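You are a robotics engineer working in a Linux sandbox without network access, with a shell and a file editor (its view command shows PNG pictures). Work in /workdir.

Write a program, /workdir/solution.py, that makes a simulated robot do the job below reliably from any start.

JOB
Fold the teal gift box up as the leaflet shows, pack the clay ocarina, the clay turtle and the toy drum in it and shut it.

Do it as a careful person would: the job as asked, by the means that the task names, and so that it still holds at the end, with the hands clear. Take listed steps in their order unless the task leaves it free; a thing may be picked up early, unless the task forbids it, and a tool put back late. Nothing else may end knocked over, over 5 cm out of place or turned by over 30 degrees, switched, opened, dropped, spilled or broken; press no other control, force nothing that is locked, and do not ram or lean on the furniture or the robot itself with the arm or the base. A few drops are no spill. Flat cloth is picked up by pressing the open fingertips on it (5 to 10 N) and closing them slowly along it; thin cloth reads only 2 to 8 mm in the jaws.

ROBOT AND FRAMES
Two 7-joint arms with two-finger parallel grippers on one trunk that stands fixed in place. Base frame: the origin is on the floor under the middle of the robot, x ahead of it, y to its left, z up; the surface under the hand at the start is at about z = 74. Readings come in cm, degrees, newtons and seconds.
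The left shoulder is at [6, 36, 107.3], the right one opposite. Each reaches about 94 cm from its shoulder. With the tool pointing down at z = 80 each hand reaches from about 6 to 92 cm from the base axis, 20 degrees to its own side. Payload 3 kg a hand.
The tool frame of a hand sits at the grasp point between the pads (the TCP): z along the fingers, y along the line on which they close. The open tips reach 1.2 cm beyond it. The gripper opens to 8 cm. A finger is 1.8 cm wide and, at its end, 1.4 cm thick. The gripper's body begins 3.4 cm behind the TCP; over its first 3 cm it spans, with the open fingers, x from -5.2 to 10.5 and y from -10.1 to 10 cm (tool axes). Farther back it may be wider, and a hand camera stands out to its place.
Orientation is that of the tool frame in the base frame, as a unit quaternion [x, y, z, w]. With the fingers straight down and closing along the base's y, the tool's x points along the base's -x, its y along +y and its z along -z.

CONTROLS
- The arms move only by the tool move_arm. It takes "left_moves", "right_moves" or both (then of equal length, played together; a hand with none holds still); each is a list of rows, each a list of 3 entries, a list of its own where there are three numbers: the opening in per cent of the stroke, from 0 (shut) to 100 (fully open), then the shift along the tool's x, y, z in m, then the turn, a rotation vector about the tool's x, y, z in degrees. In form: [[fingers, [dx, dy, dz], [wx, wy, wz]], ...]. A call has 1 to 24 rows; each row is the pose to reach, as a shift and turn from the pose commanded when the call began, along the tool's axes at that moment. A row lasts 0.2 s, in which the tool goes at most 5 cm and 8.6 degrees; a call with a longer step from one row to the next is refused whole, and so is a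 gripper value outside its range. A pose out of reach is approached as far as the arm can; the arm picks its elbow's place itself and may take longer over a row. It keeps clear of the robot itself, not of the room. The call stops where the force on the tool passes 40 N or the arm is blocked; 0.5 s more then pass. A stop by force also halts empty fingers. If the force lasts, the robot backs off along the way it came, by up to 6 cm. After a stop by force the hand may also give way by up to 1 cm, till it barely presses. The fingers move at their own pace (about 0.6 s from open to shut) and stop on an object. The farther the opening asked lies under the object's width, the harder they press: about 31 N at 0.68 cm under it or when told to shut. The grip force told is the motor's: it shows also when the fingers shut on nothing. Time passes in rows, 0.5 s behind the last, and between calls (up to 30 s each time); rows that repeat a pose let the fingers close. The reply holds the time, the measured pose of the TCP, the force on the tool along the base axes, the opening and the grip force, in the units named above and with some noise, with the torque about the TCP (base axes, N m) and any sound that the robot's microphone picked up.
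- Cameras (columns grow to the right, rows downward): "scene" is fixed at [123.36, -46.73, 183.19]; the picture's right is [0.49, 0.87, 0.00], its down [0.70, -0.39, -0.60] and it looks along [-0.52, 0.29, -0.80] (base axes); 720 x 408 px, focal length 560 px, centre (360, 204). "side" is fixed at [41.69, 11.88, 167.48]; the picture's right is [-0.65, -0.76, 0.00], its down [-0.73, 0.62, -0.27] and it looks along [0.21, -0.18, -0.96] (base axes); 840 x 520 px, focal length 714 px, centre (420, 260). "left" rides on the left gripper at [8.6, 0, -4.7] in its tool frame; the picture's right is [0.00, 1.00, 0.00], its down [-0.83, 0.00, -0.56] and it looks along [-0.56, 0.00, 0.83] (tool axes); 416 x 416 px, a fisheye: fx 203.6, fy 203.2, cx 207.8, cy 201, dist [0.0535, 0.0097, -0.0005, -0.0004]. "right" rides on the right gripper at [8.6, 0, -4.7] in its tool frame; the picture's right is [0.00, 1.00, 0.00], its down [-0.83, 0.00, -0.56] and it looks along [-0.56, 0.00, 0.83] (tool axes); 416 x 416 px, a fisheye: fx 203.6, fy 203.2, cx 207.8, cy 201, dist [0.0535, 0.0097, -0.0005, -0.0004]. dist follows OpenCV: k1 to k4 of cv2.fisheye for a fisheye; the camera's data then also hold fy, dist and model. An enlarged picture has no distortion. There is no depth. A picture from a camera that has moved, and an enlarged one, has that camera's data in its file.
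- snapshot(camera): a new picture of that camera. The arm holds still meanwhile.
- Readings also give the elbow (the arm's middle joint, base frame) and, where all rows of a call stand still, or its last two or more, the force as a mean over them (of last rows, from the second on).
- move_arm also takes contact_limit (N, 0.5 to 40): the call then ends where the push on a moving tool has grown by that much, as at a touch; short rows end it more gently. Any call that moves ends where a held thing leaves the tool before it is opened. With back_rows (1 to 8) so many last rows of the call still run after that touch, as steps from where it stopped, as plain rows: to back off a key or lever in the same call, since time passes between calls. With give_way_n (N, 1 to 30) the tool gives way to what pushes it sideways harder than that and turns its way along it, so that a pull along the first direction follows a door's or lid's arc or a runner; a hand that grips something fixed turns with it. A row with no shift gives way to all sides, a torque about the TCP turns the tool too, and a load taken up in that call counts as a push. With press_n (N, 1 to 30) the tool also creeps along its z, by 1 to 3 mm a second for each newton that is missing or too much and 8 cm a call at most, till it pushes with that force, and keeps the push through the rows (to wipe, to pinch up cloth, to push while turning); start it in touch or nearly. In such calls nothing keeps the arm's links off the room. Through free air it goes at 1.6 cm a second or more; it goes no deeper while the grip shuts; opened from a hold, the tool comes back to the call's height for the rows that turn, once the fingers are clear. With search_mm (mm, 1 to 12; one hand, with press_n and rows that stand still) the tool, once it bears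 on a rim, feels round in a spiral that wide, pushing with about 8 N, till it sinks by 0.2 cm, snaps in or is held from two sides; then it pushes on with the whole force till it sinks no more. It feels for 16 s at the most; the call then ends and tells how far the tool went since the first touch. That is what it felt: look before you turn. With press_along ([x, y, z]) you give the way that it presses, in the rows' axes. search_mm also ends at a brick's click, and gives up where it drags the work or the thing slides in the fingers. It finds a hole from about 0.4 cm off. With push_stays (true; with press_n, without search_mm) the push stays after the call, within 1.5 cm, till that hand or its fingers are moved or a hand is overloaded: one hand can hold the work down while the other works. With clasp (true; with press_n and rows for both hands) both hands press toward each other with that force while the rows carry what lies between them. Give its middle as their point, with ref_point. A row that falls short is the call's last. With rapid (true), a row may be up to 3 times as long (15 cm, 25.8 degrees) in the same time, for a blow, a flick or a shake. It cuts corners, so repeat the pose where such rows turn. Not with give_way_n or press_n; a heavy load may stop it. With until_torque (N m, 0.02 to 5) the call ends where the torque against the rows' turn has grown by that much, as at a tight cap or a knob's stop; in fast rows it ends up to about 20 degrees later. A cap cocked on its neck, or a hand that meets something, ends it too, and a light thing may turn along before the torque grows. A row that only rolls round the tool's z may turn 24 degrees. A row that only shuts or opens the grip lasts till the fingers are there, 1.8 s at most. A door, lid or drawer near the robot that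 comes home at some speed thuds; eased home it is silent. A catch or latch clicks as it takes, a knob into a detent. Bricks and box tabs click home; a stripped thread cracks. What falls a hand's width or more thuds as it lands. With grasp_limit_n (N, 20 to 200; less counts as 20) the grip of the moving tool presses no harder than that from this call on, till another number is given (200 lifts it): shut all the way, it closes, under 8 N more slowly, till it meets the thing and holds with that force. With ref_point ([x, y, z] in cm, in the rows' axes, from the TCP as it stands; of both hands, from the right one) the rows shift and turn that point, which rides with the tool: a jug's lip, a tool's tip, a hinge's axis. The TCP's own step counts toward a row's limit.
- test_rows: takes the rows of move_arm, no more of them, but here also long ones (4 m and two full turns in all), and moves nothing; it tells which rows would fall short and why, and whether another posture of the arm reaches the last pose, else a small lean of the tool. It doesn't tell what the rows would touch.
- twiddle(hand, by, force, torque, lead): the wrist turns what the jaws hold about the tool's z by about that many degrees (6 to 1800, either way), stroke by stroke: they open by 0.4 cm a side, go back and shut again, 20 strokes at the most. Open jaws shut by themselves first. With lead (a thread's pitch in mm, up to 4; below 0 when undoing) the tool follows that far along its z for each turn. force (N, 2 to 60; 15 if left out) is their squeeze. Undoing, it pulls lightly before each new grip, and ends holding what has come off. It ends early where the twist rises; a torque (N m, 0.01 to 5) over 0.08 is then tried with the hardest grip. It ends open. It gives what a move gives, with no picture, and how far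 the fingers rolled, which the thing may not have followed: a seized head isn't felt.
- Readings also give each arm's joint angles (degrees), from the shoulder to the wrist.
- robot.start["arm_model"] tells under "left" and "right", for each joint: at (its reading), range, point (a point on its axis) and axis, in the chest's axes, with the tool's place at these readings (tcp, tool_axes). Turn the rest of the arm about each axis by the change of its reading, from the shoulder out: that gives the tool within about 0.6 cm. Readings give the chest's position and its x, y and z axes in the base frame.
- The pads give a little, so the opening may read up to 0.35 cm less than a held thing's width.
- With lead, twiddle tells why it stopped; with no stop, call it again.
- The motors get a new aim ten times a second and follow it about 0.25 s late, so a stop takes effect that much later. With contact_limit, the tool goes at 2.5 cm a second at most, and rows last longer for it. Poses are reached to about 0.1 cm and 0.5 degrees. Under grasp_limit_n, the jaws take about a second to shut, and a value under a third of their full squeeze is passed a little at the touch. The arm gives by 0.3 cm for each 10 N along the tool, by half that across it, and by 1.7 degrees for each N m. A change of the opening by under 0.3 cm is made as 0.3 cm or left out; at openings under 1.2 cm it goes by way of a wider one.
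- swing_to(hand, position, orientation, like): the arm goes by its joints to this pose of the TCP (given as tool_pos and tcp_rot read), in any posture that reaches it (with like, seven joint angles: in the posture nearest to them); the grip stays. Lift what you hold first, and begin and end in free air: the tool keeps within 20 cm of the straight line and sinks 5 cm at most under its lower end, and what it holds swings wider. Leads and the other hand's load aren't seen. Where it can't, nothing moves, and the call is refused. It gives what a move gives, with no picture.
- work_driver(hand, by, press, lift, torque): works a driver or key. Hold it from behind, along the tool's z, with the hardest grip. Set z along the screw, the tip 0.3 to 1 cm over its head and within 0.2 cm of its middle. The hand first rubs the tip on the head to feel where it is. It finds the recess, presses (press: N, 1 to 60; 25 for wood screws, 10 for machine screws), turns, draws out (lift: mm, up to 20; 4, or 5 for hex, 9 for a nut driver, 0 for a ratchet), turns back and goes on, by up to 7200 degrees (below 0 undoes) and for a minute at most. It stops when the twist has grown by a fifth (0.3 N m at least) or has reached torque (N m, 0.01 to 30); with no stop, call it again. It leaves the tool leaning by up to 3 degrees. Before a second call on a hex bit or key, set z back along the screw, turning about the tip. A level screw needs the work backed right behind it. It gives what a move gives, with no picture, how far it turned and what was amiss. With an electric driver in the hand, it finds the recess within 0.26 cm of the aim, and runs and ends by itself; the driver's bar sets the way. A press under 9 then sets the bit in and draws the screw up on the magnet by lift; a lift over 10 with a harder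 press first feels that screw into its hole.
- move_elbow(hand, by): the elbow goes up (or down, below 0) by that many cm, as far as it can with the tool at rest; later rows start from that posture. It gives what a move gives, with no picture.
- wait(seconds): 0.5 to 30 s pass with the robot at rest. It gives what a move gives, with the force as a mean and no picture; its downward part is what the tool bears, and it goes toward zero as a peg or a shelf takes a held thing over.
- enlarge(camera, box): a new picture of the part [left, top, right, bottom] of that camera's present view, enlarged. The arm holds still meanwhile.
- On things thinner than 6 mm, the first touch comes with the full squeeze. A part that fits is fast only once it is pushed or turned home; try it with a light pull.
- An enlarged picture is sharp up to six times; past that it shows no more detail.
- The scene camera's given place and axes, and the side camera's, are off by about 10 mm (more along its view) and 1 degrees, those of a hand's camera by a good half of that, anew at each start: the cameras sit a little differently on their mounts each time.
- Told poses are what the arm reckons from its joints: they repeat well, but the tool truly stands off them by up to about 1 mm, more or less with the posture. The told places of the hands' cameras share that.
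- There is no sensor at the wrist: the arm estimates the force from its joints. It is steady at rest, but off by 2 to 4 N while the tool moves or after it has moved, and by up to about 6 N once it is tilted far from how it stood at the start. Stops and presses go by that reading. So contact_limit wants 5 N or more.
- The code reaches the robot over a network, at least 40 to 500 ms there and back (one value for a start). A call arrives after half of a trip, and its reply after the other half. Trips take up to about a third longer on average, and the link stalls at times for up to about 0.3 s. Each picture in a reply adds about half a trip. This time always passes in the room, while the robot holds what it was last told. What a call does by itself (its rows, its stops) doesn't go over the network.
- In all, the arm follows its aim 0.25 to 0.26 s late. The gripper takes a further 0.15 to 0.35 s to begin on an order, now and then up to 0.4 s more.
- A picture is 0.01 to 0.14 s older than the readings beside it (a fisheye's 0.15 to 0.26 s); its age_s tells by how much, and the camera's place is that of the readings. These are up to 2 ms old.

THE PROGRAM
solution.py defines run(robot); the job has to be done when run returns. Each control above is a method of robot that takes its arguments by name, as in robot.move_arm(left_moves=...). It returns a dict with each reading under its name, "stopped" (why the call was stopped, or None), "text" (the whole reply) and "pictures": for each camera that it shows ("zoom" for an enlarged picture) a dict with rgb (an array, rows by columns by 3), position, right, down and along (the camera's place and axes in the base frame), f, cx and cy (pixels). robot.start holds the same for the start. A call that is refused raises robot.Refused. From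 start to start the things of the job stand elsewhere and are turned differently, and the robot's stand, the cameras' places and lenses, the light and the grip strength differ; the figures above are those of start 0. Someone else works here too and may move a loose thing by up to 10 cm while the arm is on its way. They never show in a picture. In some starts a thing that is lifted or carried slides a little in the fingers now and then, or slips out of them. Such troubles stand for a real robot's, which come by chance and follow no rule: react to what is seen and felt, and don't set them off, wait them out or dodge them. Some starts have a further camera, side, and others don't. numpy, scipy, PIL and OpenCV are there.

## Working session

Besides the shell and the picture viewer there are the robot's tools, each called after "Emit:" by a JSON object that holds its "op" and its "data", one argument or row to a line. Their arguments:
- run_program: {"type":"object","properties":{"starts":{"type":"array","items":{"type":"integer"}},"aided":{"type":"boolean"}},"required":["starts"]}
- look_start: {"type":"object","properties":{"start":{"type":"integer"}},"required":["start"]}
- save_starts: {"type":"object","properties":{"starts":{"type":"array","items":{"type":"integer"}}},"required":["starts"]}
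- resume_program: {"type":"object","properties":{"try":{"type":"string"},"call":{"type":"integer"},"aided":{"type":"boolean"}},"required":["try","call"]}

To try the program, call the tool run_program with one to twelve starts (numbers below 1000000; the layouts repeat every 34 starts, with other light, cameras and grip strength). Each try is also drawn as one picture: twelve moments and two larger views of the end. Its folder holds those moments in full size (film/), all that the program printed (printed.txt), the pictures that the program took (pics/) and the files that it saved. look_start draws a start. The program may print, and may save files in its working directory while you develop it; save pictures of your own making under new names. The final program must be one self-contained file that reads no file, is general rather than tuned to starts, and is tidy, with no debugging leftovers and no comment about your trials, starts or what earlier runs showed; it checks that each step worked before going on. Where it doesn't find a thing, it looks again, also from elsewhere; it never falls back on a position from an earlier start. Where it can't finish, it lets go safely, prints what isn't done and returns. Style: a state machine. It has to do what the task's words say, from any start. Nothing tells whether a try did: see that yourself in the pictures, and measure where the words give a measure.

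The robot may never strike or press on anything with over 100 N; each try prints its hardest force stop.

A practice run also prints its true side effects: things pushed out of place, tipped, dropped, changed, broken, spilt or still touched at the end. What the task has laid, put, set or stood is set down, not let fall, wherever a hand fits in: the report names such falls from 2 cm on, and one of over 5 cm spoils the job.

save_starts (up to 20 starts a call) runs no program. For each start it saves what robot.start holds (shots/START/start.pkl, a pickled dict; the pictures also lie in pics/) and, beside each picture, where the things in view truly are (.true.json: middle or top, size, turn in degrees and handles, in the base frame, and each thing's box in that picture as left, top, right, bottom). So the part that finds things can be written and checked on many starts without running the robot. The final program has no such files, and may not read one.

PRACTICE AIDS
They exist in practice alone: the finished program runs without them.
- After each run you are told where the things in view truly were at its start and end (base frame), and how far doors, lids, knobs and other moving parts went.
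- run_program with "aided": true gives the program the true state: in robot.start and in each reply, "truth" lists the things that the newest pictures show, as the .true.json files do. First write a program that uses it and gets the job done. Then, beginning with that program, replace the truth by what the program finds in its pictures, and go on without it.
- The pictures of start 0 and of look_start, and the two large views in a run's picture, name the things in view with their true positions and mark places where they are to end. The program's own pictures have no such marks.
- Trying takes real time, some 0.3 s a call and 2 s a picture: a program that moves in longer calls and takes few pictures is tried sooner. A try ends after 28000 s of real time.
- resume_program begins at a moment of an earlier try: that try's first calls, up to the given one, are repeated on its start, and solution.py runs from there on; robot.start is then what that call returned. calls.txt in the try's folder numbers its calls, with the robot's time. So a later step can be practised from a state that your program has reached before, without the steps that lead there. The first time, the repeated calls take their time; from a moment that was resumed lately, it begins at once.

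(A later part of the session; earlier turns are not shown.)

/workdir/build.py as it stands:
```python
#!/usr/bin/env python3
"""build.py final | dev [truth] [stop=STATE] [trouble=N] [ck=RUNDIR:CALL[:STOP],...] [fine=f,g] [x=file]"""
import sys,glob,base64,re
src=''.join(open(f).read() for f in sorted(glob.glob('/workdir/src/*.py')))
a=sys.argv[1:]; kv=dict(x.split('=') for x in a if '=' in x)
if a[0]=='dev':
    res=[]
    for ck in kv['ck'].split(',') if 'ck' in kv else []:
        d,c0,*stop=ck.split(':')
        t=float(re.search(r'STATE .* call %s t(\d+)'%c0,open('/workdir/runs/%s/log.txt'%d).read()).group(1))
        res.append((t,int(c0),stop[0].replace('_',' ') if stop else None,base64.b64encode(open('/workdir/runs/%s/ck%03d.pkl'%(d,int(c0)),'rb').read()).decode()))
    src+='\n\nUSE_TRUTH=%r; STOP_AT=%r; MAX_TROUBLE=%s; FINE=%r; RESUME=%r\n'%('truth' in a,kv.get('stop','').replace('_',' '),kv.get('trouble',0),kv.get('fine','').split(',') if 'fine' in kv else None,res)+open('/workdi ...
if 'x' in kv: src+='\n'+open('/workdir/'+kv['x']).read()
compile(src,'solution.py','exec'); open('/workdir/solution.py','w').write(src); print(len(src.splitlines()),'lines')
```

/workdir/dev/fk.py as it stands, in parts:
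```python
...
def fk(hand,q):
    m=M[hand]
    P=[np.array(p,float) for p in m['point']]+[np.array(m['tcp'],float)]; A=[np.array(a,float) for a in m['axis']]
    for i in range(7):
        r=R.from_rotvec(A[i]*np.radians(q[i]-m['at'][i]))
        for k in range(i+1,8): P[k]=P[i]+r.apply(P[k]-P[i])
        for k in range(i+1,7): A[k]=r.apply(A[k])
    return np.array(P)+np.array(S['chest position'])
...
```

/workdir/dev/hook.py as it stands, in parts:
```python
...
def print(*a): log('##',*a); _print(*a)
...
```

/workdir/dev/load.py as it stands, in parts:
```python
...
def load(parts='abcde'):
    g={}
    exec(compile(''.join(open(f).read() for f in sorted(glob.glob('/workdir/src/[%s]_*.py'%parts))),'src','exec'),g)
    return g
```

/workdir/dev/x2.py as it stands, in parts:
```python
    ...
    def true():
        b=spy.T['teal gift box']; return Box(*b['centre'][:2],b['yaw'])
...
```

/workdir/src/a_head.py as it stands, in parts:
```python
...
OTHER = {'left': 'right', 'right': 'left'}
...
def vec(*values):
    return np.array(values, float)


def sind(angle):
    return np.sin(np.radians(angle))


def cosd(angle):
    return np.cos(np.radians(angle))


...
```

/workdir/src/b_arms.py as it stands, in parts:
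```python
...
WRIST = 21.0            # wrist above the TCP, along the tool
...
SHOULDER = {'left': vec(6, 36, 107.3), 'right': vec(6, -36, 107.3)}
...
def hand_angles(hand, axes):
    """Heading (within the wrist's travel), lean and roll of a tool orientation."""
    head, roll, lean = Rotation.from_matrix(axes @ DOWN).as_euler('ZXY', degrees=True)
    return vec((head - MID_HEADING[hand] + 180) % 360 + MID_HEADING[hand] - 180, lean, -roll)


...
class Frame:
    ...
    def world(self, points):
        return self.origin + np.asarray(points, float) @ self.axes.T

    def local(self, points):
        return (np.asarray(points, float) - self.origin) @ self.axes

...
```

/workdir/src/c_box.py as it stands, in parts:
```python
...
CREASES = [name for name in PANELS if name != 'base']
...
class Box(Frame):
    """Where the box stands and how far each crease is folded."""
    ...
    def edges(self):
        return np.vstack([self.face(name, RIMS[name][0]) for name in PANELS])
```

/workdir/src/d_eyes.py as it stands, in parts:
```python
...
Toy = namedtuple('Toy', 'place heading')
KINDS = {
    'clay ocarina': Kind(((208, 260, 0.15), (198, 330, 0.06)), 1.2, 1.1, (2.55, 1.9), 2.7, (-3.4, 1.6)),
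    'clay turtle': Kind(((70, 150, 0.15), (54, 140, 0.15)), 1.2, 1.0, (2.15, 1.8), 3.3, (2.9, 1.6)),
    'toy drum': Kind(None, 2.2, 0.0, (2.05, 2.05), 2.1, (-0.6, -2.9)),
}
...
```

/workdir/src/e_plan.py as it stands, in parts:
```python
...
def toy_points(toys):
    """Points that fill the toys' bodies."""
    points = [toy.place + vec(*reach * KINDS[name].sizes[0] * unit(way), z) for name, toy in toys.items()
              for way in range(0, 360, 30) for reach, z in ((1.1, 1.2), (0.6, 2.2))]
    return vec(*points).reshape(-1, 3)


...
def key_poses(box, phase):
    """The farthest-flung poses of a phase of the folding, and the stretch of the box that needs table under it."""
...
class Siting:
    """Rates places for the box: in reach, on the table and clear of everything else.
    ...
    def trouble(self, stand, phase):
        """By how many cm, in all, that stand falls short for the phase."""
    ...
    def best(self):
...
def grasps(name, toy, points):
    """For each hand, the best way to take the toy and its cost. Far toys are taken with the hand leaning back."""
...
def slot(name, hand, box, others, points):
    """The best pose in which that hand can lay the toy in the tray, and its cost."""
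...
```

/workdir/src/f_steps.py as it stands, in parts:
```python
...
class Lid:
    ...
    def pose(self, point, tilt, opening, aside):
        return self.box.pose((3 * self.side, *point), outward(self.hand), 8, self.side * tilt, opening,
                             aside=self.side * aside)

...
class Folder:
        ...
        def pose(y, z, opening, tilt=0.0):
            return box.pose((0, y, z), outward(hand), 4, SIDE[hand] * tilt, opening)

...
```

View /workdir/runs/075_start44/film/09_670s.png

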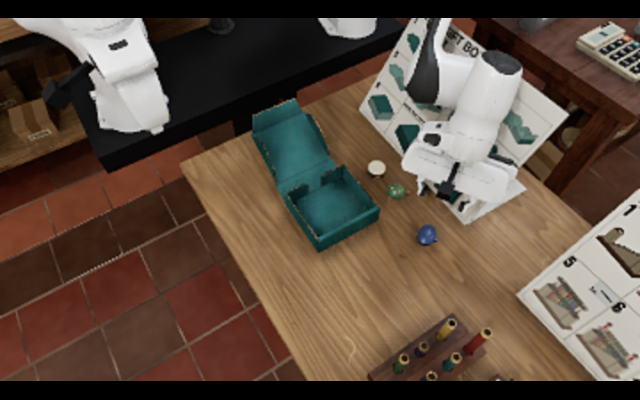

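```bash
cd /workdir; cut -c1-200 runs/075_start44/log.txt | grep -v -E "views_from|rise/|resync|^FULL" | sed -n 313,345p; python3 -c "
import pickle
d=pickle.load(open('runs/075_start44/look317.pkl','rb'))
for n,t in d['truth'].items():
    if 'gift box ' not in n: print(n,t)
"
```

```text
TOYS tur(15.7 -3.2)e0.6 dru(15.2 4.1)e0.1 oca(14.2 -16.0)e0.3
STATE pack call 330 t684
  331 t686 stand_aside/send  R(-26.70 12.51 34.93|1 -0 -0|8.0) box 0.0 0.3 t0 
  332 t690 pick_up/send  L(14.22 -14.85 9.44|1 -1 -0|7.3) box 0.0 0.3 t0 
  334 t694 pick_up/send  L(14.29 -15.83 3.36|-0 -0 -0|7.3) box 0.0 0.3 t0 
  335 t695 touch/send  L(14.30 -16.22 0.58|1 -0 -0|7.3) box 0.0 0.3 t0 
  336 t698 grip/send  L(14.30 -16.21 0.56|1 -0 -0|4.8) box 0.0 0.3 t0 
  337 t702 lay_in/send  L(-2.99 1.59 7.49|0 1 -1|4.8) box 0.0 0.3 t0 MOVED ocarina -18.5 -16.7 
  338 t704 lay_in/send  L(-2.93 1.58 2.24|1 1 -1|4.8) box 0.0 0.3 t0 
  339 t706 touch/send*  L(-2.97 1.51 0.86|1 0 -0|4.7) 
  340 t708 lay_in/send  L(-2.93 1.60 0.87|1 -0 -1|5.6) 
  341 t709 lay_in/send  L(-2.96 1.67 6.88|1 0 -1|5.6) 
LOOK 345 (61.2 -9.6 88.4) mis 0.039 cpu 0.1 err 0.00 0.11 0.4 bw=24/25 l=1/-1 f=48/48 lw=97/94 rw=95/94
TOYS tur(15.7 -3.2)e0.6 dru(15.2 4.1)e0.1 oca(-2.9 1.4)e0.3
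STATE pack call 345 t712
  346 t715 stand_aside/send  R(-26.79 12.49 34.96|1 1 0|8.0) 
  347 t720 pick_up/send  L(17.66 -4.57 9.45|1 0 -1|5.8) 
  348 t721 pick_up/send  L(17.66 -4.57 9.47|1 0 -1|5.8) 
  350 t723 pick_up/send  L(16.02 -3.79 3.43|-0 0 -0|5.8) 
  351 t725 touch/send  L(15.38 -3.44 0.77|1 -1 -0|5.8) 
  352 t727 grip/send  L(15.37 -3.44 0.78|1 -1 -0|3.9) 
  353 t732 lay_in/send  L(4.12 1.30 7.51|0 -0 1|3.9) MOVED turtle -5.3 -12.3 
  354 t733 lay_in/send  L(3.56 1.50 7.53|2 -2 -0|3.9) 
  355 t735 lay_in/send  L(3.63 1.55 2.24|1 -0 -0|3.9) 
  356 t737 touch/send*  L(3.57 1.50 1.46|1 0 -0|3.9) 
  357 t739 lay_in/send  L(3.61 1.58 1.46|1 -0 0|4.8) MOVED turtle -0.3 -0.6 
  358 t740 lay_in/send  L(3.65 1.55 7.50|0 -0 -1|4.8) 
  361 t744 swing left [4.0, 4.7, 29.7, 119.3, -3.1, 57.0, -56.5] [14.9, 3.9, 18.5, 119.9, -1.7, 56.3, -57.5] 
LOOK 363 (61.2 -9.6 88.2) mis 0.041 cpu 0.1 err 0.04 0.07 0.2 bw=24/25 l=1/-1 f=48/48 lw=97/94 rw=95/94
TOYS dru(15.2 4.2)e0.1 oca(-2.8 1.5)e0.3 tur(3.5 1.4)e0.4
STATE pack call 363 t744
  364 t746 stand_aside/send  R(-26.74 12.39 34.99|1 1 0|8.0) 
  365 t749 pick_up/send  L(14.08 4.13 9.52|1 1 0|7.2) 
teal gift box {'name': 'teal gift box', 'centre': [61.0, -9.6, 74.1], 'size': [15.3, 14.3, 0.3], 'yaw': 88.0, 'tilt': 0, 'foot_top_z': [74.0, 74.3]}
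clay ocarina {'name': 'clay ocarina', 'centre': [77.9, 4.3, 75.1], 'size': [5.1, 4.5, 2.2], 'yaw': 116.0, 'tilt': 0, 'foot_top_z': [74.0, 76.2]}
clay turtle {'name': 'clay turtle', 'centre': [65.3, 6.4, 75.1], 'size': [5.6, 4.0, 2.2], 'yaw': 52.0, 'tilt': 0, 'foot_top_z': [74.0, 76.2]}
toy drum {'name': 'toy drum', 'centre': [57.5, 5.8, 75.1], 'size': [4.2, 4.2, 2.2], 'yaw': -80.0, 'tilt': 0, 'foot_top_z': [74.0, 76.2]}
leaflet {'name': 'leaflet', 'centre': [59.6, 23.5, 87.3], 'size': [42.0, 19.3, 26.5], 'yaw': -2.0, 'tilt': 0, 'foot_top_z': [74.0, 100.5]}
flute pipe {'name': 'flute pipe', 'centre': [95.8, -14.0, 78.0], 'size': [1.6, 1.6, 7.1], 'yaw': 0.0, 'tilt': 0, 'foot_top_z': [74.5, 81.6]}
```

```bash
cd /workdir; grep -l "leant" runs/0[5-7]*/log.txt; grep -h "leant" runs/06[5-9]*/log.txt runs/07*/log.txt | grep -v FULL | cut -c1-230; ls dev; ls shots | head -50; python3 -c "
import pickle,glob
f=glob.glob('shots/*/start.pkl')[0]
d=pickle.load(open(f,'rb'))
print(d['arm_model']['left'])
"
```

```text
runs/054_start36/log.txt
runs/065_start68/log.txt
runs/075_start44/log.txt
  387 t840 shut/send  L(0.03 10.01 4.16|-0 1 2|8.0) box -1.9 -3.5 t0 l=14 lw=85 q [4.7, 76.2, 57.7, 66.1, -35.4, 87.2, -128.5] [-20.6, -4.6, 56.6, 163.2, -13.3, 2.3, -37.3] the left forearm leant on something, up to 16 N
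  388 t841 shut/send  L(0.05 8.07 4.05|-1 2 1|8.0) box -2.1 -5.3 t0  q [2.2, 74.5, 58.3, 72.8, -35.3, 84.1, -126.4] [-20.6, -4.6, 56.5, 163.2, -13.3, 2.3, -37.3] the left forearm leant on something, up to 13 N
  309 t651 touch/send*  L(14.49 -16.29 2.41|1 0 -0|7.1)  q [-11.6, 71.9, 45.1, 76.4, -43.6, 31.8, -205.1] [5.7, -24.0, -5.3, 138.7, -2.1, 65.1, -88.1] the left forearm leant on something, up to 17 N stopped in row 5 (left hand): t
  323 t674 touch/send*  L(14.49 -16.16 1.91|2 -0 0|7.1)  q [-10.3, 71.3, 43.2, 76.4, -41.9, 30.9, -204.2] [-8.8, -23.9, 8.1, 138.5, 3.5, 65.1, -93.0] the left forearm leant on something, up to 18 N stopped in row 5 (left hand): th
desks.pkl
e1.py
e2.py
e3.py
e4.py
e5.py
e6.py
e7.py
e8.py
ears.py
f1.py
f10.py
f11.py
f12.py
f13.py
f14.py
f15.py
f16.py
f17.py
f2.py
f3.py
f4.py
f5.py
f6.py
f7.py
f8.py
f9.py
fk.py
hook.py
leaf.py
lib0.py
lib1.py
load.py
m.py
mkdesk.py
p1.py
probe.py
rect.py
s1.py
sub.py
tops.py
v1.py
v10.py
v11.py
v12.py
v13.py
v14.py
v15.py
v16.py
v17.py
v2.py
v3.py
v9.py
x1.py
x10.py
x2.py
x3.py
x4.py
x5.py
x6.py
x7.py
x8.py
x9.py
0
1
10
1002
1025
11
12
13
14
15
16
17
18
19
2
20
21
22
23
24
25
26
27
28
29
3
30
31
32
33
34
36
4
5
5000
59
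6
61
7
70
8
9
{'at': [2.18, -3.85, -0.91, 131.5, -0.18, 52.27, 1.29], 'range': [[-164.0, 164.0], [-99.0, 99.0], [-164.0, 164.0], [6.0, 174.0], [-164.0, 164.0], [-33.0, 179.0], [-209.0, 119.0]], 'point': [[6.0, 36.0, 0.0], [6.0, 36.0, 0.0], [3.88, 36.08, 31.53], [12.11, 35.9, 32.08], [47.54, 35.09, 15.16], [47.54, 35.09, 15.16], [56.36, 34.9, 4.48]], 'axis': [[0.0, 0.0, -1.0], [0.038, 0.9993, 0.0], [0.0672, -0.0026, -0.9977], [0.0222, 0.9998, -0.0011], [-0.7916, 0.0182, 0.6107], [0.0241, 0.9997, 0.0015], [-0.0016, -0.0014, 1.0]], 'slides': [False, False, False, False, False, False, False], 'tcp': [56.37, 34.91, -5.52], 'tool_axes': [[-1.0, 0.0016, -0.0016], [0.0016, 1.0, 0.0014], [0.0016, 0.0014, -1.0]]}
```

```bash
cd /workdir; cat dev/p1.py | head -80; grep -h -B9 -A3 "slipped off the ears" runs/075_start42/log.txt runs/075_start51/log.txt runs/075_start52/log.txt | cut -c1-200
```

```text
from v1 import *
from types import SimpleNamespace as NS
DS=pickle.load(open('desks.pkl','rb'))
DONE={**dict.fromkeys(CREASES,90.),'back wall':25,'lid':2,'flap':50,'left wing':90,'right wing':90}
for s in map(int,sys.argv[1:]) if sys.argv[1:] else range(34):
    d=DS[s]; desk=NS(near=d['near'],right=d['right'],obstacles=d['obstacles']); toys={n:Toy(*v) for n,v in d['toys'].items()}
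    b=Box(*d['stand'])
    S=Siting(b,'tray',desk,toys); g=S.best(); o='%d (%.0f %.0f %.0f)->(%.0f %.0f) %.1f sh %.1f'%(s,*b.stand,*g[:2],S.trouble(g,'tray'),S.shove(g))
    b=Box(*g,{**DONE,'back wall':0,'lid':0,'flap':0,'left wing':0,'right wing':0}); S=Siting(b,'lid',desk,toys)
    if S.trouble(g,'lid')>1.2:
        g=S.best(); o+=' =>(%.0f %.0f) sh %.1f'%(*g[:2],S.shove(g))
    o+=' lid %.1f'%S.trouble(g,'lid')
    b=Box(*g,DONE)
    for n in KINDS:
        others={k:v for k,v in toys.items() if k!=n}; pts=np.vstack([desk.obstacles,b.edges(),toy_points(others)])
        G=grasps(n,toys[n],pts); SL={h:slot(n,h,b,others,pts) for h in G}; h=min(G,key=lambda h:G[h][0]+SL[h][0])
        a=hand_angles(h,G[h][1].axes); p=b.local(SL[h][1].place)
        o+=' | %s%.0f c%.0f c%.0f'%(h[0],a[1],G[h][0],SL[h][0]); toys[n]=Toy(b.world((*p[:2],0.3)),0)
    S=Siting(b,'shut',desk,{})
    if b.mirror or S.trouble(g,'shut')>1.2: g=S.best()
    print(o,'| shut (%.0f %.0f) %.1f'%(*g[:2],S.trouble(g,'shut')))
LOOK 138 (56.5 -13.0 88.3) mis 0.022 cpu 0.3 err -0.09 -0.08 0.3 ls=74/71 rs=83/81 fw=40/40 wt=36/37 iw=1/-0
TOYS oca(23.2 -16.2)e0.1 tur(27.3 -0.4)e0.5 dru(24.6 13.1)e0.1
STATE front wall call 138 t287
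STATE inner wall call 138 t287
  139 t290 tuck_front/send  R(-3.00 -18.12 14.32|-1 0 1|4.6) 
  140 t294 hold_ears/send  L(0.01 7.19 6.68|1 -2 -0|8.0) 
  141 t296 touch/send*  L(-0.10 7.15 5.94|-0 0 3|8.0) ls=73
  142 t301 press/send  L(0.06 7.17 4.10|4 -2 12|5.0) box 1.3 -0.4 t0 rbe=89 ls=92
  143 t303 press/send  L(0.04 7.14 4.03|5 -1 14|5.0) box 1.2 -0.4 t0 
## Trouble with inner wall: the left hand slipped off the ears
  144 t304 free/send  L(0.01 7.15 6.37|1 1 -2|5.0) box 1.3 -0.5 t0 rbe=86 ls=82
     resync left 0.66 0.0
  145 t305 free/send  R(-3.04 -18.06 17.32|0 -1 -1|4.6) box 1.3 -0.5 t0 
--
TOYS oca(14.5 -28.4)e0.3 tur(23.1 -6.8)e0.7 dru?(23.4 -24.5)e0.1
STATE front wall call 152 t317
STATE inner wall call 152 t317
  153 t319 tuck_front/send  R(-2.92 -17.93 14.07|1 -1 1|4.6) 
     resync right 0.27 0.0
  154 t323 hold_ears/send  L(-0.15 7.09 6.68|0 -1 1|8.0) 
  155 t325 touch/send*  L(-0.15 7.07 6.01|1 -0 2|8.0) 
  156 t330 press/send  L(-0.02 6.99 4.37|4 -1 13|5.0) box 1.0 -0.5 t0 rs=87 rbe=92 ls=92
  157 t332 press/send  L(0.01 6.96 4.26|4 -0 16|5.0) box 1.0 -0.5 t0 
## Trouble with inner wall: the left hand slipped off the ears
  158 t333 free/send  L(-0.05 7.08 6.78|1 -0 1|5.0) box 1.0 -0.6 t0 rbe=86 ls=82
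     resync left 0.50 0.0
  159 t334 free/send  R(-2.97 -17.94 17.08|-0 -0 -0|4.6) box 1.0 -0.6 t0 
--
LOOK 140 (56.3 -11.6 86.4) mis 0.035 cpu 0.3 err 0.03 0.04 0.4 ls=76/73 rs=83/81 fw=42/41 wt=39/36 iw=-2/2
TOYS oca(28.8 -12.4)e0.2 tur?(28.0 -21.7)e0.5 dru(28.5 8.9)e0.2
STATE front wall call 140 t322
STATE inner wall call 140 t322
  141 t326 tuck_front/send  R(-2.90 -18.10 14.39|-1 1 -1|4.6) 
  142 t330 hold_ears/send  L(-0.09 7.14 6.79|1 1 2|8.0) 
  143 t332 touch/send*  L(-0.14 7.17 6.00|1 1 -2|8.0) box 1.1 -0.1 t0 lbe=82 ls=82
  144 t337 press/send  L(-0.10 7.11 4.23|2 2 14|5.0) box 1.5 -0.4 t0 rbe=92 ls=92
  145 t338 press/send  L(-0.10 7.09 4.19|2 3 15|5.0) box 1.5 -0.4 t0 
## Trouble with inner wall: the left hand slipped off the ears
  146 t340 free/send  L(-0.04 7.13 6.56|1 1 -1|5.0) box 1.5 -0.4 t0 rbe=86 ls=82
     resync left 0.64 0.0
  147 t341 free/send  R(-2.94 -18.11 17.37|-0 1 0|4.6) box 1.5 -0.4 t0 
```

```bash
cd /workdir; for r in runs/068_* runs/075_*; do echo $r; grep -A4 -E "hold_ears/send" $r/log.txt | grep -E "touch|press|##" | cut -c1-130; done
```

```text
runs/068_start69
  143 t327 touch/send*  L(-0.04 6.84 6.14|-0 0 1|8.0) lbe=84
  144 t332 press/send  L(-0.05 6.86 4.87|1 2 14|4.9) box 0.4 -0.1 t0 rs=90 rbe=90 ls=92 lfe=88
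  145 t334 press/send  L(-0.03 6.85 4.85|1 1 16|4.9) box 0.4 -0.1 t0 
runs/068_start71
  148 t306 touch/send*  L(-0.06 7.19 6.05|0 0 3|8.0) 
  149 t311 press/send  L(-0.02 7.22 4.84|4 1 15|4.9) box 0.8 -0.1 t0 rs=89 rbe=88 ls=88
  150 t312 press/send  L(-0.02 7.24 4.84|3 1 15|4.9) box 0.8 -0.1 t0 
runs/068_start73
  140 t320 touch/send*  L(-0.16 7.12 6.06|-2 0 2|7.9) ls=76
  141 t325 press/send  L(-0.06 7.02 4.64|1 -2 13|5.0) box 0.9 -0.2 t0 rs=89 rbe=93 ls=92
  142 t327 press/send  L(-0.06 7.01 4.62|2 -2 16|5.0) box 0.9 -0.2 t0 
runs/068_start75
  145 t308 touch/send*  L(-0.14 7.22 6.03|-1 -0 -1|8.0) box 0.5 0.2 t0 ls=76
  146 t314 press/send  L(-0.30 7.10 4.60|-3 -0 13|5.1) box 1.8 0.0 t0 rbe=95 rs=92 ls=82 rfe=88
  147 t315 press/send  L(-0.31 7.10 4.58|-2 0 15|5.1) box 1.8 0.0 t0 
runs/068_start77
  167 t372 touch/send*  L(-0.16 7.14 5.95|-2 1 2|8.0) 
  168 t378 press/send  L(-0.01 7.11 2.91|-2 3 1|5.0) box 1.9 -0.5 t0 rbe=90 ls=82
  169 t379 press/send  L(-0.05 7.14 1.40|-1 1 1|5.0) box 2.0 -0.6 t0 
## Trouble with inner wall: the left hand slipped off the ears
  178 t396 touch/send*  L(-0.03 7.15 5.41|-1 0 -1|8.0) box 0.5 -0.1 t0 ls=86
  179 t401 press/send  L(0.02 7.03 4.81|3 2 13|5.1) rs=88 rbe=94 lfe=88 ls=92
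  180 t403 press/send  L(0.03 7.05 4.80|2 1 15|5.1) 
runs/068_start79
  140 t337 touch/send*  L(-0.17 6.22 6.31|-1 1 2|8.0) 
  141 t342 press/send  L(-0.38 6.26 4.94|-2 0 15|5.0) box 0.7 -0.2 t0 rs=92 rbe=94 lbe=74 ls=82
  142 t344 press/send  L(-0.39 6.24 4.93|-1 1 16|5.0) box 0.7 -0.2 t0 
runs/068_start81
  156 t382 touch/send*  L(-0.09 6.91 6.06|3 -0 2|7.9) 
  157 t387 press/send  L(-0.13 6.86 4.41|5 -0 16|4.8) box 1.1 -0.3 t0 rbe=94 rs=92 lfe=88 ls=92
  158 t388 press/send  L(-0.14 6.86 4.40|4 -0 16|4.8) box 1.1 -0.3 t0 
runs/068_start83
  152 t372 touch/send*  R(-0.05 7.01 6.05|-2 2 0|8.0) box 0.4 -0.2 t0 ls=82
  153 t378 press/send  R(0.18 7.01 4.89|1 1 12|4.9) box 0.7 -0.3 t0 rbe=92 rs=88 ls=92
  154 t380 press/send  R(0.21 7.07 4.80|-1 -0 15|4.9) box 0.7 -0.3 t0 
runs/075_start42
  141 t296 touch/send*  L(-0.10 7.15 5.94|-0 0 3|8.0) ls=73
  142 t301 press/send  L(0.06 7.17 4.10|4 -2 12|5.0) box 1.3 -0.4 t0 rbe=89 ls=92
  143 t303 press/send  L(0.04 7.14 4.03|5 -1 14|5.0) box 1.2 -0.4 t0 
## Trouble with inner wall: the left hand slipped off the ears
  152 t319 touch/send*  L(-0.06 7.08 5.67|0 -2 3|8.0) 
  153 t324 press/send  L(0.08 7.10 4.82|3 0 13|5.0) box 0.2 -0.3 t0 rbe=93 rs=88 ls=92 lfe=88
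  154 t325 press/send  L(0.08 7.08 4.80|3 0 15|5.0) box 0.2 -0.3 t0 rs=86
runs/075_start44
  165 t339 touch/send*  L(-0.12 7.08 6.20|1 -1 -1|8.0) 
  166 t344 press/send  L(-0.03 7.03 4.61|4 -1 14|5.0) box 1.2 -0.2 t0 rbe=95 rs=91 rfe=88 ls=92 lfe=88
  167 t345 press/send  L(-0.01 7.02 4.58|4 -1 16|5.0) box 1.2 -0.2 t0 
runs/075_start46
  145 t332 touch/send*  L(-0.09 6.91 6.18|-2 -0 2|8.0) 
  146 t337 press/send  L(-0.11 6.84 4.57|2 -1 13|5.0) box 1.0 -0.1 t0 rbe=98 rs=91 ls=92 rfe=88 lfe=88
  147 t338 press/send  L(-0.11 6.81 4.54|2 -0 15|4.9) box 0.9 -0.1 t0 
runs/075_start48
  149 t370 touch/send*  L(-0.01 6.23 6.22|-1 0 1|8.0) 
  150 t375 press/send  L(-0.24 6.25 5.06|-3 -1 13|4.9) rs=92 ls=92
  151 t377 press/send  L(-0.24 6.23 5.03|-1 0 17|4.9) 
runs/075_start51
  155 t325 touch/send*  L(-0.15 7.07 6.01|1 -0 2|8.0) 
  156 t330 press/send  L(-0.02 6.99 4.37|4 -1 13|5.0) box 1.0 -0.5 t0 rs=87 rbe=92 ls=92
  157 t332 press/send  L(0.01 6.96 4.26|4 -0 16|5.0) box 1.0 -0.5 t0 
## Trouble with inner wall: the left hand slipped off the ears
  166 t348 touch/send*  L(-0.08 7.11 5.23|1 -1 1|8.0) box 0.6 -0.2 t0 ls=89
  167 t353 press/send  L(0.01 7.06 4.90|4 -3 14|5.1) box -0.3 -0.1 t0 rbe=89 ls=92 lfe=88
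  168 t354 press/send  L(0.01 7.04 4.88|4 -2 16|5.1) box -0.3 -0.1 t0 
runs/075_start52
  143 t332 touch/send*  L(-0.14 7.17 6.00|1 1 -2|8.0) box 1.1 -0.1 t0 lbe=82 ls=82
  144 t337 press/send  L(-0.10 7.11 4.23|2 2 14|5.0) box 1.5 -0.4 t0 rbe=92 ls=92
  145 t338 press/send  L(-0.10 7.09 4.19|2 3 15|5.0) box 1.5 -0.4 t0 
## Trouble with inner wall: the left hand slipped off the ears
  154 t356 touch/send*  L(-0.05 7.19 5.77|1 0 -0|8.0) 
  155 t361 press/send  L(0.00 7.11 5.02|3 3 15|5.1) rs=90 rbe=89 ls=92 lfe=88
  156 t363 press/send  L(-0.01 7.10 5.01|4 3 17|5.1) 
runs/075_start59
  137 t294 touch/send*  R(-0.04 7.03 6.07|-1 0 3|8.0) 
  138 t299 press/send  R(0.23 7.11 4.16|1 -1 14|5.0) box 1.8 -0.5 t1 rbe=91 lbe=79 ls=92
  139 t301 press/send  R(0.28 7.13 4.13|0 -2 17|5.0) box 1.8 -0.5 t1 
## Trouble with inner wall: the right hand slipped off the ears
  148 t317 touch/send*  R(0.02 6.94 5.61|-1 -0 -0|8.0) box 0.3 -0.1 t0 ls=86
  149 t322 press/send  R(0.21 7.06 5.01|5 -1 14|5.0) rs=91 ls=92 lfe=88
  150 t324 press/send  R(0.21 7.09 4.99|4 -1 16|5.0) box -0.1 -0.1 t1 
runs/075_start64
  162 t367 touch/send*  L(-0.15 6.99 5.86|-2 2 3|7.9) ls=75
  163 t372 press/send  L(0.05 6.95 4.14|2 3 12|5.0) box 1.3 -0.5 t0 rs=84 rbe=94 ls=92
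  164 t374 press/send  L(0.03 6.92 4.10|3 4 15|5.1) box 1.3 -0.5 t0 
## Trouble with inner wall: the left hand slipped off the ears
  173 t391 touch/send*  L(-0.02 6.93 5.65|-0 2 3|8.0) box 0.3 -0.1 t0 
  174 t396 press/send  L(0.11 6.86 4.88|3 2 15|5.0) rs=86 rbe=93 ls=92 lfe=88
  175 t397 press/send  L(0.11 6.85 4.86|4 2 17|5.0) 
```

```bash
cd /workdir; cat dev/fk.py dev/leaf.py | head -70; python3 - <<'E'
import json,glob
for s in range(34):
    for f in sorted(glob.glob('/workdir/shots/%d/pics/*scene.true.json'%s))[:1]:
        d=json.load(open(f)); T=d if isinstance(d,list) else d.get('things',d)
        for t in T:
            if t['name']=='leaflet': print(s,t['centre'],t['size'],t['yaw'],end=' | ')
    if s%2: print()
E
```

```text
import pickle,glob,numpy as np
from scipy.spatial.transform import Rotation as R
np.set_printoptions(precision=1,suppress=True,linewidth=200)
S=pickle.load(open(sorted(glob.glob('/workdir/shots/*/start.pkl'))[0],'rb')); M=S['arm_model']
def fk(hand,q):
    m=M[hand]
    P=[np.array(p,float) for p in m['point']]+[np.array(m['tcp'],float)]; A=[np.array(a,float) for a in m['axis']]
    for i in range(7):
        r=R.from_rotvec(A[i]*np.radians(q[i]-m['at'][i]))
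        for k in range(i+1,8): P[k]=P[i]+r.apply(P[k]-P[i])
        for k in range(i+1,7): A[k]=r.apply(A[k])
    return np.array(P)+np.array(S['chest position'])
if __name__=='__main__':
    print(np.c_[fk('left',[42.9, 24.8, 11.5, 125.3, 14.4, 36.4, -48.5]),fk('right',[-2.5, 41.4, 23.1, 115.6, -4.7, 27.3, -160.6])])
    print(np.c_[fk('left',[18.0, 22.7, 31.6, 133.8, 1.3, 34.1, -48.2]),fk('right',[3.9, 41.0, 20.3, 115.5, -0.4, 25.1, -154.6])])
import pickle,glob,sys
for r in sorted(sum((glob.glob('/workdir/runs/%s*'%a) for a in sys.argv[1:]),[])):
    last=None; o=''
    for f in sorted(glob.glob(r+'/look*.pkl')):
        t=pickle.load(open(f,'rb'))['truth'].get('leaflet')
        if t and (last is None or max(abs(a-b) for a,b in zip(t['centre'],last))>0.15): o+=' %s:%s'%(f[-7:-4],t['centre'][:2]); last=t['centre']
    print(r[-11:],o)
0 [56.7, 23.9, 87.3] [42.0, 19.3, 26.5] 1.0 | 1 [60.0, 24.4, 87.3] [42.0, 19.3, 26.5] -2.0 | 
2 [59.8, 38.0, 87.3] [42.0, 19.3, 26.5] 5.0 | 3 [52.6, 39.6, 87.3] [42.0, 19.3, 26.5] 1.0 | 
4 [63.7, 20.2, 87.3] [42.0, 19.3, 26.5] -1.0 | 5 [53.9, 23.8, 87.3] [42.0, 19.3, 26.5] -4.0 | 
6 [58.5, 37.2, 87.3] [42.0, 19.3, 26.5] 2.0 | 7 [61.4, 37.6, 87.3] [42.0, 19.3, 26.5] 0.0 | 
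8 [66.1, 29.1, 87.3] [42.0, 19.3, 26.5] 2.0 | 9 [47.4, 25.2, 87.3] [42.0, 19.3, 26.5] 1.0 | 
10 [59.5, 23.5, 87.3] [42.0, 19.3, 26.5] -2.0 | 11 [72.9, 32.4, 87.3] [42.0, 19.3, 26.5] 7.0 | 
12 [53.4, 29.8, 87.3] [42.0, 19.3, 26.5] -1.0 | 13 [54.8, 28.2, 87.3] [42.0, 19.3, 26.5] -3.0 | 
14 [68.0, 18.8, 87.3] [42.0, 19.3, 26.5] -3.0 | 15 [55.0, 27.4, 87.3] [42.0, 19.3, 26.5] 2.0 | 
16 [50.8, 18.4, 87.3] [42.0, 19.3, 26.5] -6.0 | 17 [62.7, 32.7, 87.3] [42.0, 19.3, 26.5] 5.0 | 
18 [50.4, 34.3, 87.3] [42.0, 19.3, 26.5] 4.0 | 19 [58.5, 22.9, 87.3] [42.0, 19.3, 26.5] 0.0 | 
20 [62.4, 29.2, 87.3] [42.0, 19.3, 26.5] -4.0 | 21 [68.9, 33.4, 87.3] [42.0, 19.3, 26.5] -4.0 | 
22 [55.9, 23.6, 87.3] [42.0, 19.3, 26.5] -2.0 | 23 [55.4, 28.1, 87.3] [42.0, 19.3, 26.5] -4.0 | 
24 [53.0, 39.5, 87.3] [42.0, 19.3, 26.5] -3.0 | 25 [59.0, 32.2, 87.3] [42.0, 19.3, 26.5] 1.0 | 
26 [65.0, 32.3, 87.3] [42.0, 19.3, 26.5] 0.0 | 27 [56.3, 19.8, 87.3] [42.0, 19.3, 26.5] 0.0 | 
28 [58.2, 30.3, 87.3] [42.0, 19.3, 26.5] 0.0 | 29 [66.9, 27.7, 87.3] [42.0, 19.3, 26.5] 1.0 | 
30 [62.3, 24.2, 87.3] [42.0, 19.3, 26.5] -4.0 | 31 [61.0, 25.0, 87.3] [42.0, 19.3, 26.5] 1.0 | 
32 [60.5, 28.2, 87.3] [42.0, 19.3, 26.5] 2.0 | 33 [68.6, 23.1, 87.3] [42.0, 19.3, 26.5] 2.0 | 
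```

```bash
cd /workdir/dev; cat > k1.py <<'E'
from fk import *
import re,sys
def seg(a,b,c,d):
    P=a+np.linspace(0,1,80)[:,None]*(b-a); Q=c+np.linspace(0,1,160)[:,None]*(d-c)
    D=np.linalg.norm(P[:,None]-Q[None],axis=2); i,j=np.unravel_index(D.argmin(),D.shape); return D.min(),i/79,Q[j]
def edge(c,yaw):
    u=np.array([np.cos(np.radians(yaw)),np.sin(np.radians(yaw)),0]); v=np.array([-u[1],u[0],0]); m=np.array([*c,100.5])+3.75*v
    return m-21*u,m+21*u
def swivel(P):
    s,e,w=P[0],P[3],P[4]; a=(w-s)/np.linalg.norm(w-s); up=np.array([0,0,1.])-a[2]*a; up/=np.linalg.norm(up); l=np.cross(up,a)
    return np.degrees(np.arctan2((e-s)@l,(e-s)@up))
if __name__=='__main__':
  for q,c,y in (([-11.6,71.9,45.1,76.4,-43.6,31.8,-205.1],(59.5,23.5),-2),([-10.3,71.3,43.2,76.4,-41.9,30.9,-204.2],(59.5,23.5),-2),([4.7,76.2,57.7,66.1,-35.4,87.2,-128.5],(56.7,23.9),1),([2.2,74.5,58.3,72.8,-35.3,84.1,-126.4],(56.7,25.5),1)):
    P=fk('left',q); print(P[3],P[4],P[7],'stretch %.1f swivel %.0f'%(np.linalg.norm(P[4]-P[0]),swivel(P)),seg(P[3],P[4],*edge(c,y)), np.linalg.norm(P[3]-P[0]),np.linalg.norm(P[4]-P[3]))
E
python3 k1.py; grep -c . ../runs/075_start44/calls.txt; python3 -c "
import pickle
d=pickle.load(open('desks.pkl','rb'))
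import numpy as np
np.set_printoptions(precision=1,suppress=True,linewidth=200)
o=d[10]['obstacles']; f=o[o[:,2]==75]; print(len(f)); print(f[(f[:,1]>5)&(f[:,1]<40)][::4,:2].T)
"
```

```text
[ 38.4  36.7 111.6] [66.9 16.9 93.1] [77.6  4.8 77.5] stretch 65.3 swivel 44 (np.float64(1.8249980327743227), np.float64(0.5316455696202531), array([ 53.4,  27.5, 100.5])) 32.66495038499473 39.26964858513505
[ 38.3  36.1 111.7] [66.7 16.6 92.8] [77.5  4.7 77.1] stretch 65.3 swivel 42 (np.float64(2.0207038761128535), np.float64(0.5189873417721519), array([ 53.2,  27.5, 100.5])) 32.664934202753486 39.26964858513506
[ 37.   26.4 110.6] [61.2 -2.5 99.6] [54.2 -8.9 79.2] stretch 67.8 swivel 56 (np.float64(9.728792502654201), np.float64(0.08860759493670886), array([ 39.1,  27.3, 100.5])) 32.66504656608789 39.26964858513505
[ 37.3  27.7 111.6] [59.5 -2.3 99.4] [52.3 -8.9 79.1] stretch 66.3 swivel 56 (np.float64(10.705790559144972), np.float64(0.08860759493670886), array([ 39.1,  28.9, 100.5])) 32.665050616913305 39.269648585135066
413
29
[[38.2 44.2 50.2 56.2 62.2 68.2 74.2 80.2]
 [15.1 14.9 14.7 14.5 14.3 14.  13.8 13.6]]
```

```bash
cd /workdir/dev; head -12 v1.py; cat > p2.py <<'E'
from v1 import *
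from types import SimpleNamespace as NS
DS=pickle.load(open('desks.pkl','rb'))
DONE={**dict.fromkeys(CREASES,90.),'back wall':25,'lid':2,'flap':50,'left wing':90,'right wing':90}
def room(pose,desk,sw=45):
    S=SHOULDER['left']; z=pose.axes[:,2]; w=pose.place-WRIST*z; h=(w-S)-((w-S)@z)*z; w=w-8.8*h/np.linalg.norm(h)
    D=min(np.linalg.norm(w-S),71.5); d=(w-S)/np.linalg.norm(w-S); a=(32.67**2-39.27**2+D*D)/2/D; r=np.sqrt(32.67**2-a*a)
    up=vec(0,0,1)-d[2]*d; up/=np.linalg.norm(up); n=cosd(sw)*up+sind(sw)*np.cross(up,d); e=S+a*d+r*n
    f=(w-e)/np.linalg.norm(w-e); nn=n-(n@f)*f; nn/=np.linalg.norm(nn); e2=e+8.25*nn
    feet=desk.obstacles[desk.obstacles[:,2]==75]; feet=feet[(feet[:,1]>5)&(feet[:,0]<95)]
    top=np.vstack([feet+vec(0,0.5*k,k) for k in (17,21,25.5)])
    P=e2+np.linspace(0,1,30)[:,None]*(w-e2)
    return np.linalg.norm(P[:,None]-top[None],axis=2).min(), np.linalg.norm(top-e,axis=1).min()
for s in map(int,sys.argv[1:]) if sys.argv[1:] else range(34):
    d=DS[s]; desk=NS(near=d['near'],right=d['right'],obstacles=d['obstacles']); toys={n:Toy(*v) for n,v in d['toys'].items()}
    b=Box(*d['stand'])
    S=Siting(b,'tray',desk,toys); g=S.best(); o='%d'%s
    def worst(b,ph): return '%s %.0f/%.0f'%(ph[0],*np.min([room(p,desk) for h,p in key_poses(b,ph)[0] if h=='left'],axis=0))
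    o+=' '+worst(Box(*g),'tray')
    b=Box(*g,{**DONE,'back wall':0,'lid':0,'flap':0,'left wing':0,'right wing':0}); S=Siting(b,'lid',desk,toys)
    if S.trouble(g,'lid')>1.2: g=S.best()
    b=Box(*g,DONE); o+=' '+worst(b,'lid')
    for n in KINDS:
        others={k:v for k,v in toys.items() if k!=n}; pts=np.vstack([desk.obstacles,b.edges(),toy_points(others)])
        G=grasps(n,toys[n],pts); SL={h:slot(n,h,b,others,pts) for h in G}; h=min(G,key=lambda h:G[h][0]+SL[h][0])
        a=hand_angles(h,G[h][1].axes); p=b.local(SL[h][1].place)
        o+=' | %s%.0f c%.0f/%.0f'%(h[0],a[1],G[h][0]+SL[h][0],G[OTHER[h]][0]+SL[OTHER[h]][0])+(' [%.0f/%.0f;%.0f]'%(*room(G[h][1],desk),room(G[h][1],desk,10)[0]) if h=='left' else ''); toys[n]=Toy(b.world((*p[:2],0.3)),0)
    S=Siting(b,'shut',desk,{})
    if b.mirror or S.trouble(g,'shut')>1.2: g=S.best()
    print(o,'|',worst(Box(*g),'shut'))
E
cd ..; ./build.py final; cd dev; time python3 p2.py
```

```text
import pickle,sys,time,load
globals().update(load.load())
np.set_printoptions(precision=2,suppress=True,linewidth=200)
def views_of(d): return [View(h,d[k+h],d[k+h]['tool'][1]) for k in ('surveyz_','lookz_') for h in HANDS]
def draw(v,box):
    im=cv2.resize(v.rgb[...,::-1].clip(0,255).astype(np.uint8),None,fx=2,fy=2)
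    im[cv2.resize(v.unknown.astype(np.uint8),None,fx=2,fy=2)>0]//=2
    for n,p in v.skyline(box).items():
        for q in v.project(box.face(n,p,v.eye)): cv2.circle(im,tuple(np.round((q*2+0.5)*16).astype(int)),16,(0,0,255),-1,shift=4)
    return im
if __name__=='__main__':
  for s in sys.argv[1:]:
1633 lines
0 t 12/17 l 11/10 | l-16 c4/5 [9/10;15] | r0 c2/2 | r0 c0/1 | s 14/12
1 t 10/16 l 9/22 | l-8 c1/2 [9/10;15] | l-8 c2/3 [10/19;15] | r0 c1/2 | s 14/11
2 t 16/19 l 14/23 | l0 c2/2 [13/19;20] | l0 c2/5 [10/20;14] | l0 c0/0 [13/26;18] | s 18/16
3 t 18/20 l 13/23 | l-8 c1/3 [10/18;14] | l-24 c2/2 [14/22;20] | r0 c0/1 | s 18/16
4 t 8/16 l 10/23 | l-40 c7/10 [6/8;12] | l-8 c1/1 [9/17;15] | l-8 c1/1 [10/24;16] | s 12/13
5 t 9/16 l 11/21 | l-24 c3/3 [11/12;18] | l0 c0/1 [9/26;13] | r0 c0/1 | s 13/12
6 t 16/21 l 14/17 | l-16 c2/7 [13/16;19] | l0 c1/4 [14/16;22] | l0 c0/1 [11/21;17] | s 20/17
7 t 17/19 l 14/24 | l0 c0/6 [13/13;20] | l0 c0/1 [12/21;17] | l-40 c3/4 [6/26;10] | s 17/16
8 t 12/18 l 13/25 | l0 c0/2 [10/16;16] | r-8 c1/2 | l0 c0/0 [11/30;15] | s 15/14
9 t 10/16 l 9/22 | l0 c0/2 [10/13;16] | l-8 c2/2 [11/23;17] | l-16 c1/2 [12/26;16] | s 14/11
10 t 10/15 l 9/22 | l-8 c1/5 [7/10;12] | l-8 c1/3 [9/19;15] | l-8 c1/1 [11/21;16] | s 13/11
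11 t 14/23 l 19/32 | l-24 c2/4 [9/17;15] | l-16 c7/9 [6/24;10] | l0 c5/5 [15/34;17] | s 13/19
12 t 13/16 l 12/22 | l0 c1/5 [9/12;15] | l0 c1/1 [11/26;14] | l0 c0/0 [12/22;17] | s 16/13
13 t 13/15 l 16/20 | l-32 c3/3 [11/9;19] | l0 c0/0 [12/21;18] | r0 c0/1 | s 16/13
14 t 9/16 l 12/25 | r-24 c3/5 | l-8 c2/4 [8/14;14] | r-16 c2/7 | s 11/15
15 t 15/17 l 13/12 | r0 c0/1 | l0 c0/0 [9/23;13] | r0 c0/3 | s 15/12
16 t 11/10 l 13/17 | r0 c0/3 | r0 c1/2 | r0 c0/18 | s 11/12
17 t 13/18 l 12/24 | l-24 c2/4 [9/10;16] | l0 c2/3 [10/20;16] | l-8 c1/4 [9/10;15] | s 16/14
18 t 15/17 l 10/23 | l0 c1/4 [10/17;16] | l0 c0/5 [10/10;17] | l-8 c1/1 [11/25;15] | s 16/13
19 t 9/16 l 9/22 | l0 c1/2 [9/9;14] | l-24 c4/4 [10/22;16] | r-8 c1/2 | s 13/11
20 t 14/16 l 11/24 | l-24 c7/33 [5/6;10] | l-8 c1/2 [11/17;17] | l-8 c1/1 [11/25;16] | s 15/13
21 t 16/21 l 17/26 | l0 c0/6 [12/15;18] | l-8 c1/1 [13/21;19] | l0 c0/1 [15/28;20] | s 17/18
22 t 9/15 l 12/20 | l-24 c2/5 [3/8;9] | l0 c1/1 [9/20;15] | l0 c0/0 [12/24;16] | s 13/11
23 t 13/16 l 14/20 | l-16 c3/4 [10/9;17] | r0 c1/1 | r0 c0/7 | s 15/13
24 t 19/22 l 17/18 | l0 c1/3 [12/21;16] | l0 c2/5 [11/18;16] | l0 c0/0 [11/25;14] | s 21/20
25 t 16/19 l 13/15 | l-16 c1/4 [10/9;18] | l0 c0/1 [10/18;16] | l0 c0/0 [12/26;17] | s 17/14
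26 t 14/18 l 13/25 | l-32 c4/28 [4/7;9] | l-24 c2/3 [13/18;20] | r-8 c1/2 | s 16/14
27 t 10/18 l 9/8 | r0 c0/1 | l0 c1/1 [8/22;13] | r0 c0/2 | s 12/13
28 t 12/17 l 12/22 | l0 c0/2 [10/16;17] | l0 c2/2 [10/23;14] | l0 c0/0 [11/26;14] | s 16/13
29 t 12/18 l 13/26 | l-24 c3/5 [6/11;12] | l-16 c1/2 [11/18;17] | r-16 c2/2 | s 14/14
30 t 10/16 l 10/23 | r0 c2/4 | r-16 c2/2 | l-8 c1/1 [11/24;16] | s 13/12
31 t 12/15 l 10/22 | r-24 c3/3 | l-16 c1/3 [8/9;14] | l0 c0/0 [9/15;15] | s 14/12
32 t 13/15 l 10/23 | l-16 c3/4 [11/23;17] | l-16 c2/6 [9/10;15] | r-8 c1/2 | s 15/12
33 t 8/20 l 13/26 | l-16 c9/12 [4/13;8] | r0 c2/4 | l-8 c1/1 [9/23;15] | s 12/16
real	0m47.236s
user	0m47.307s
sys	0m0.067s
```

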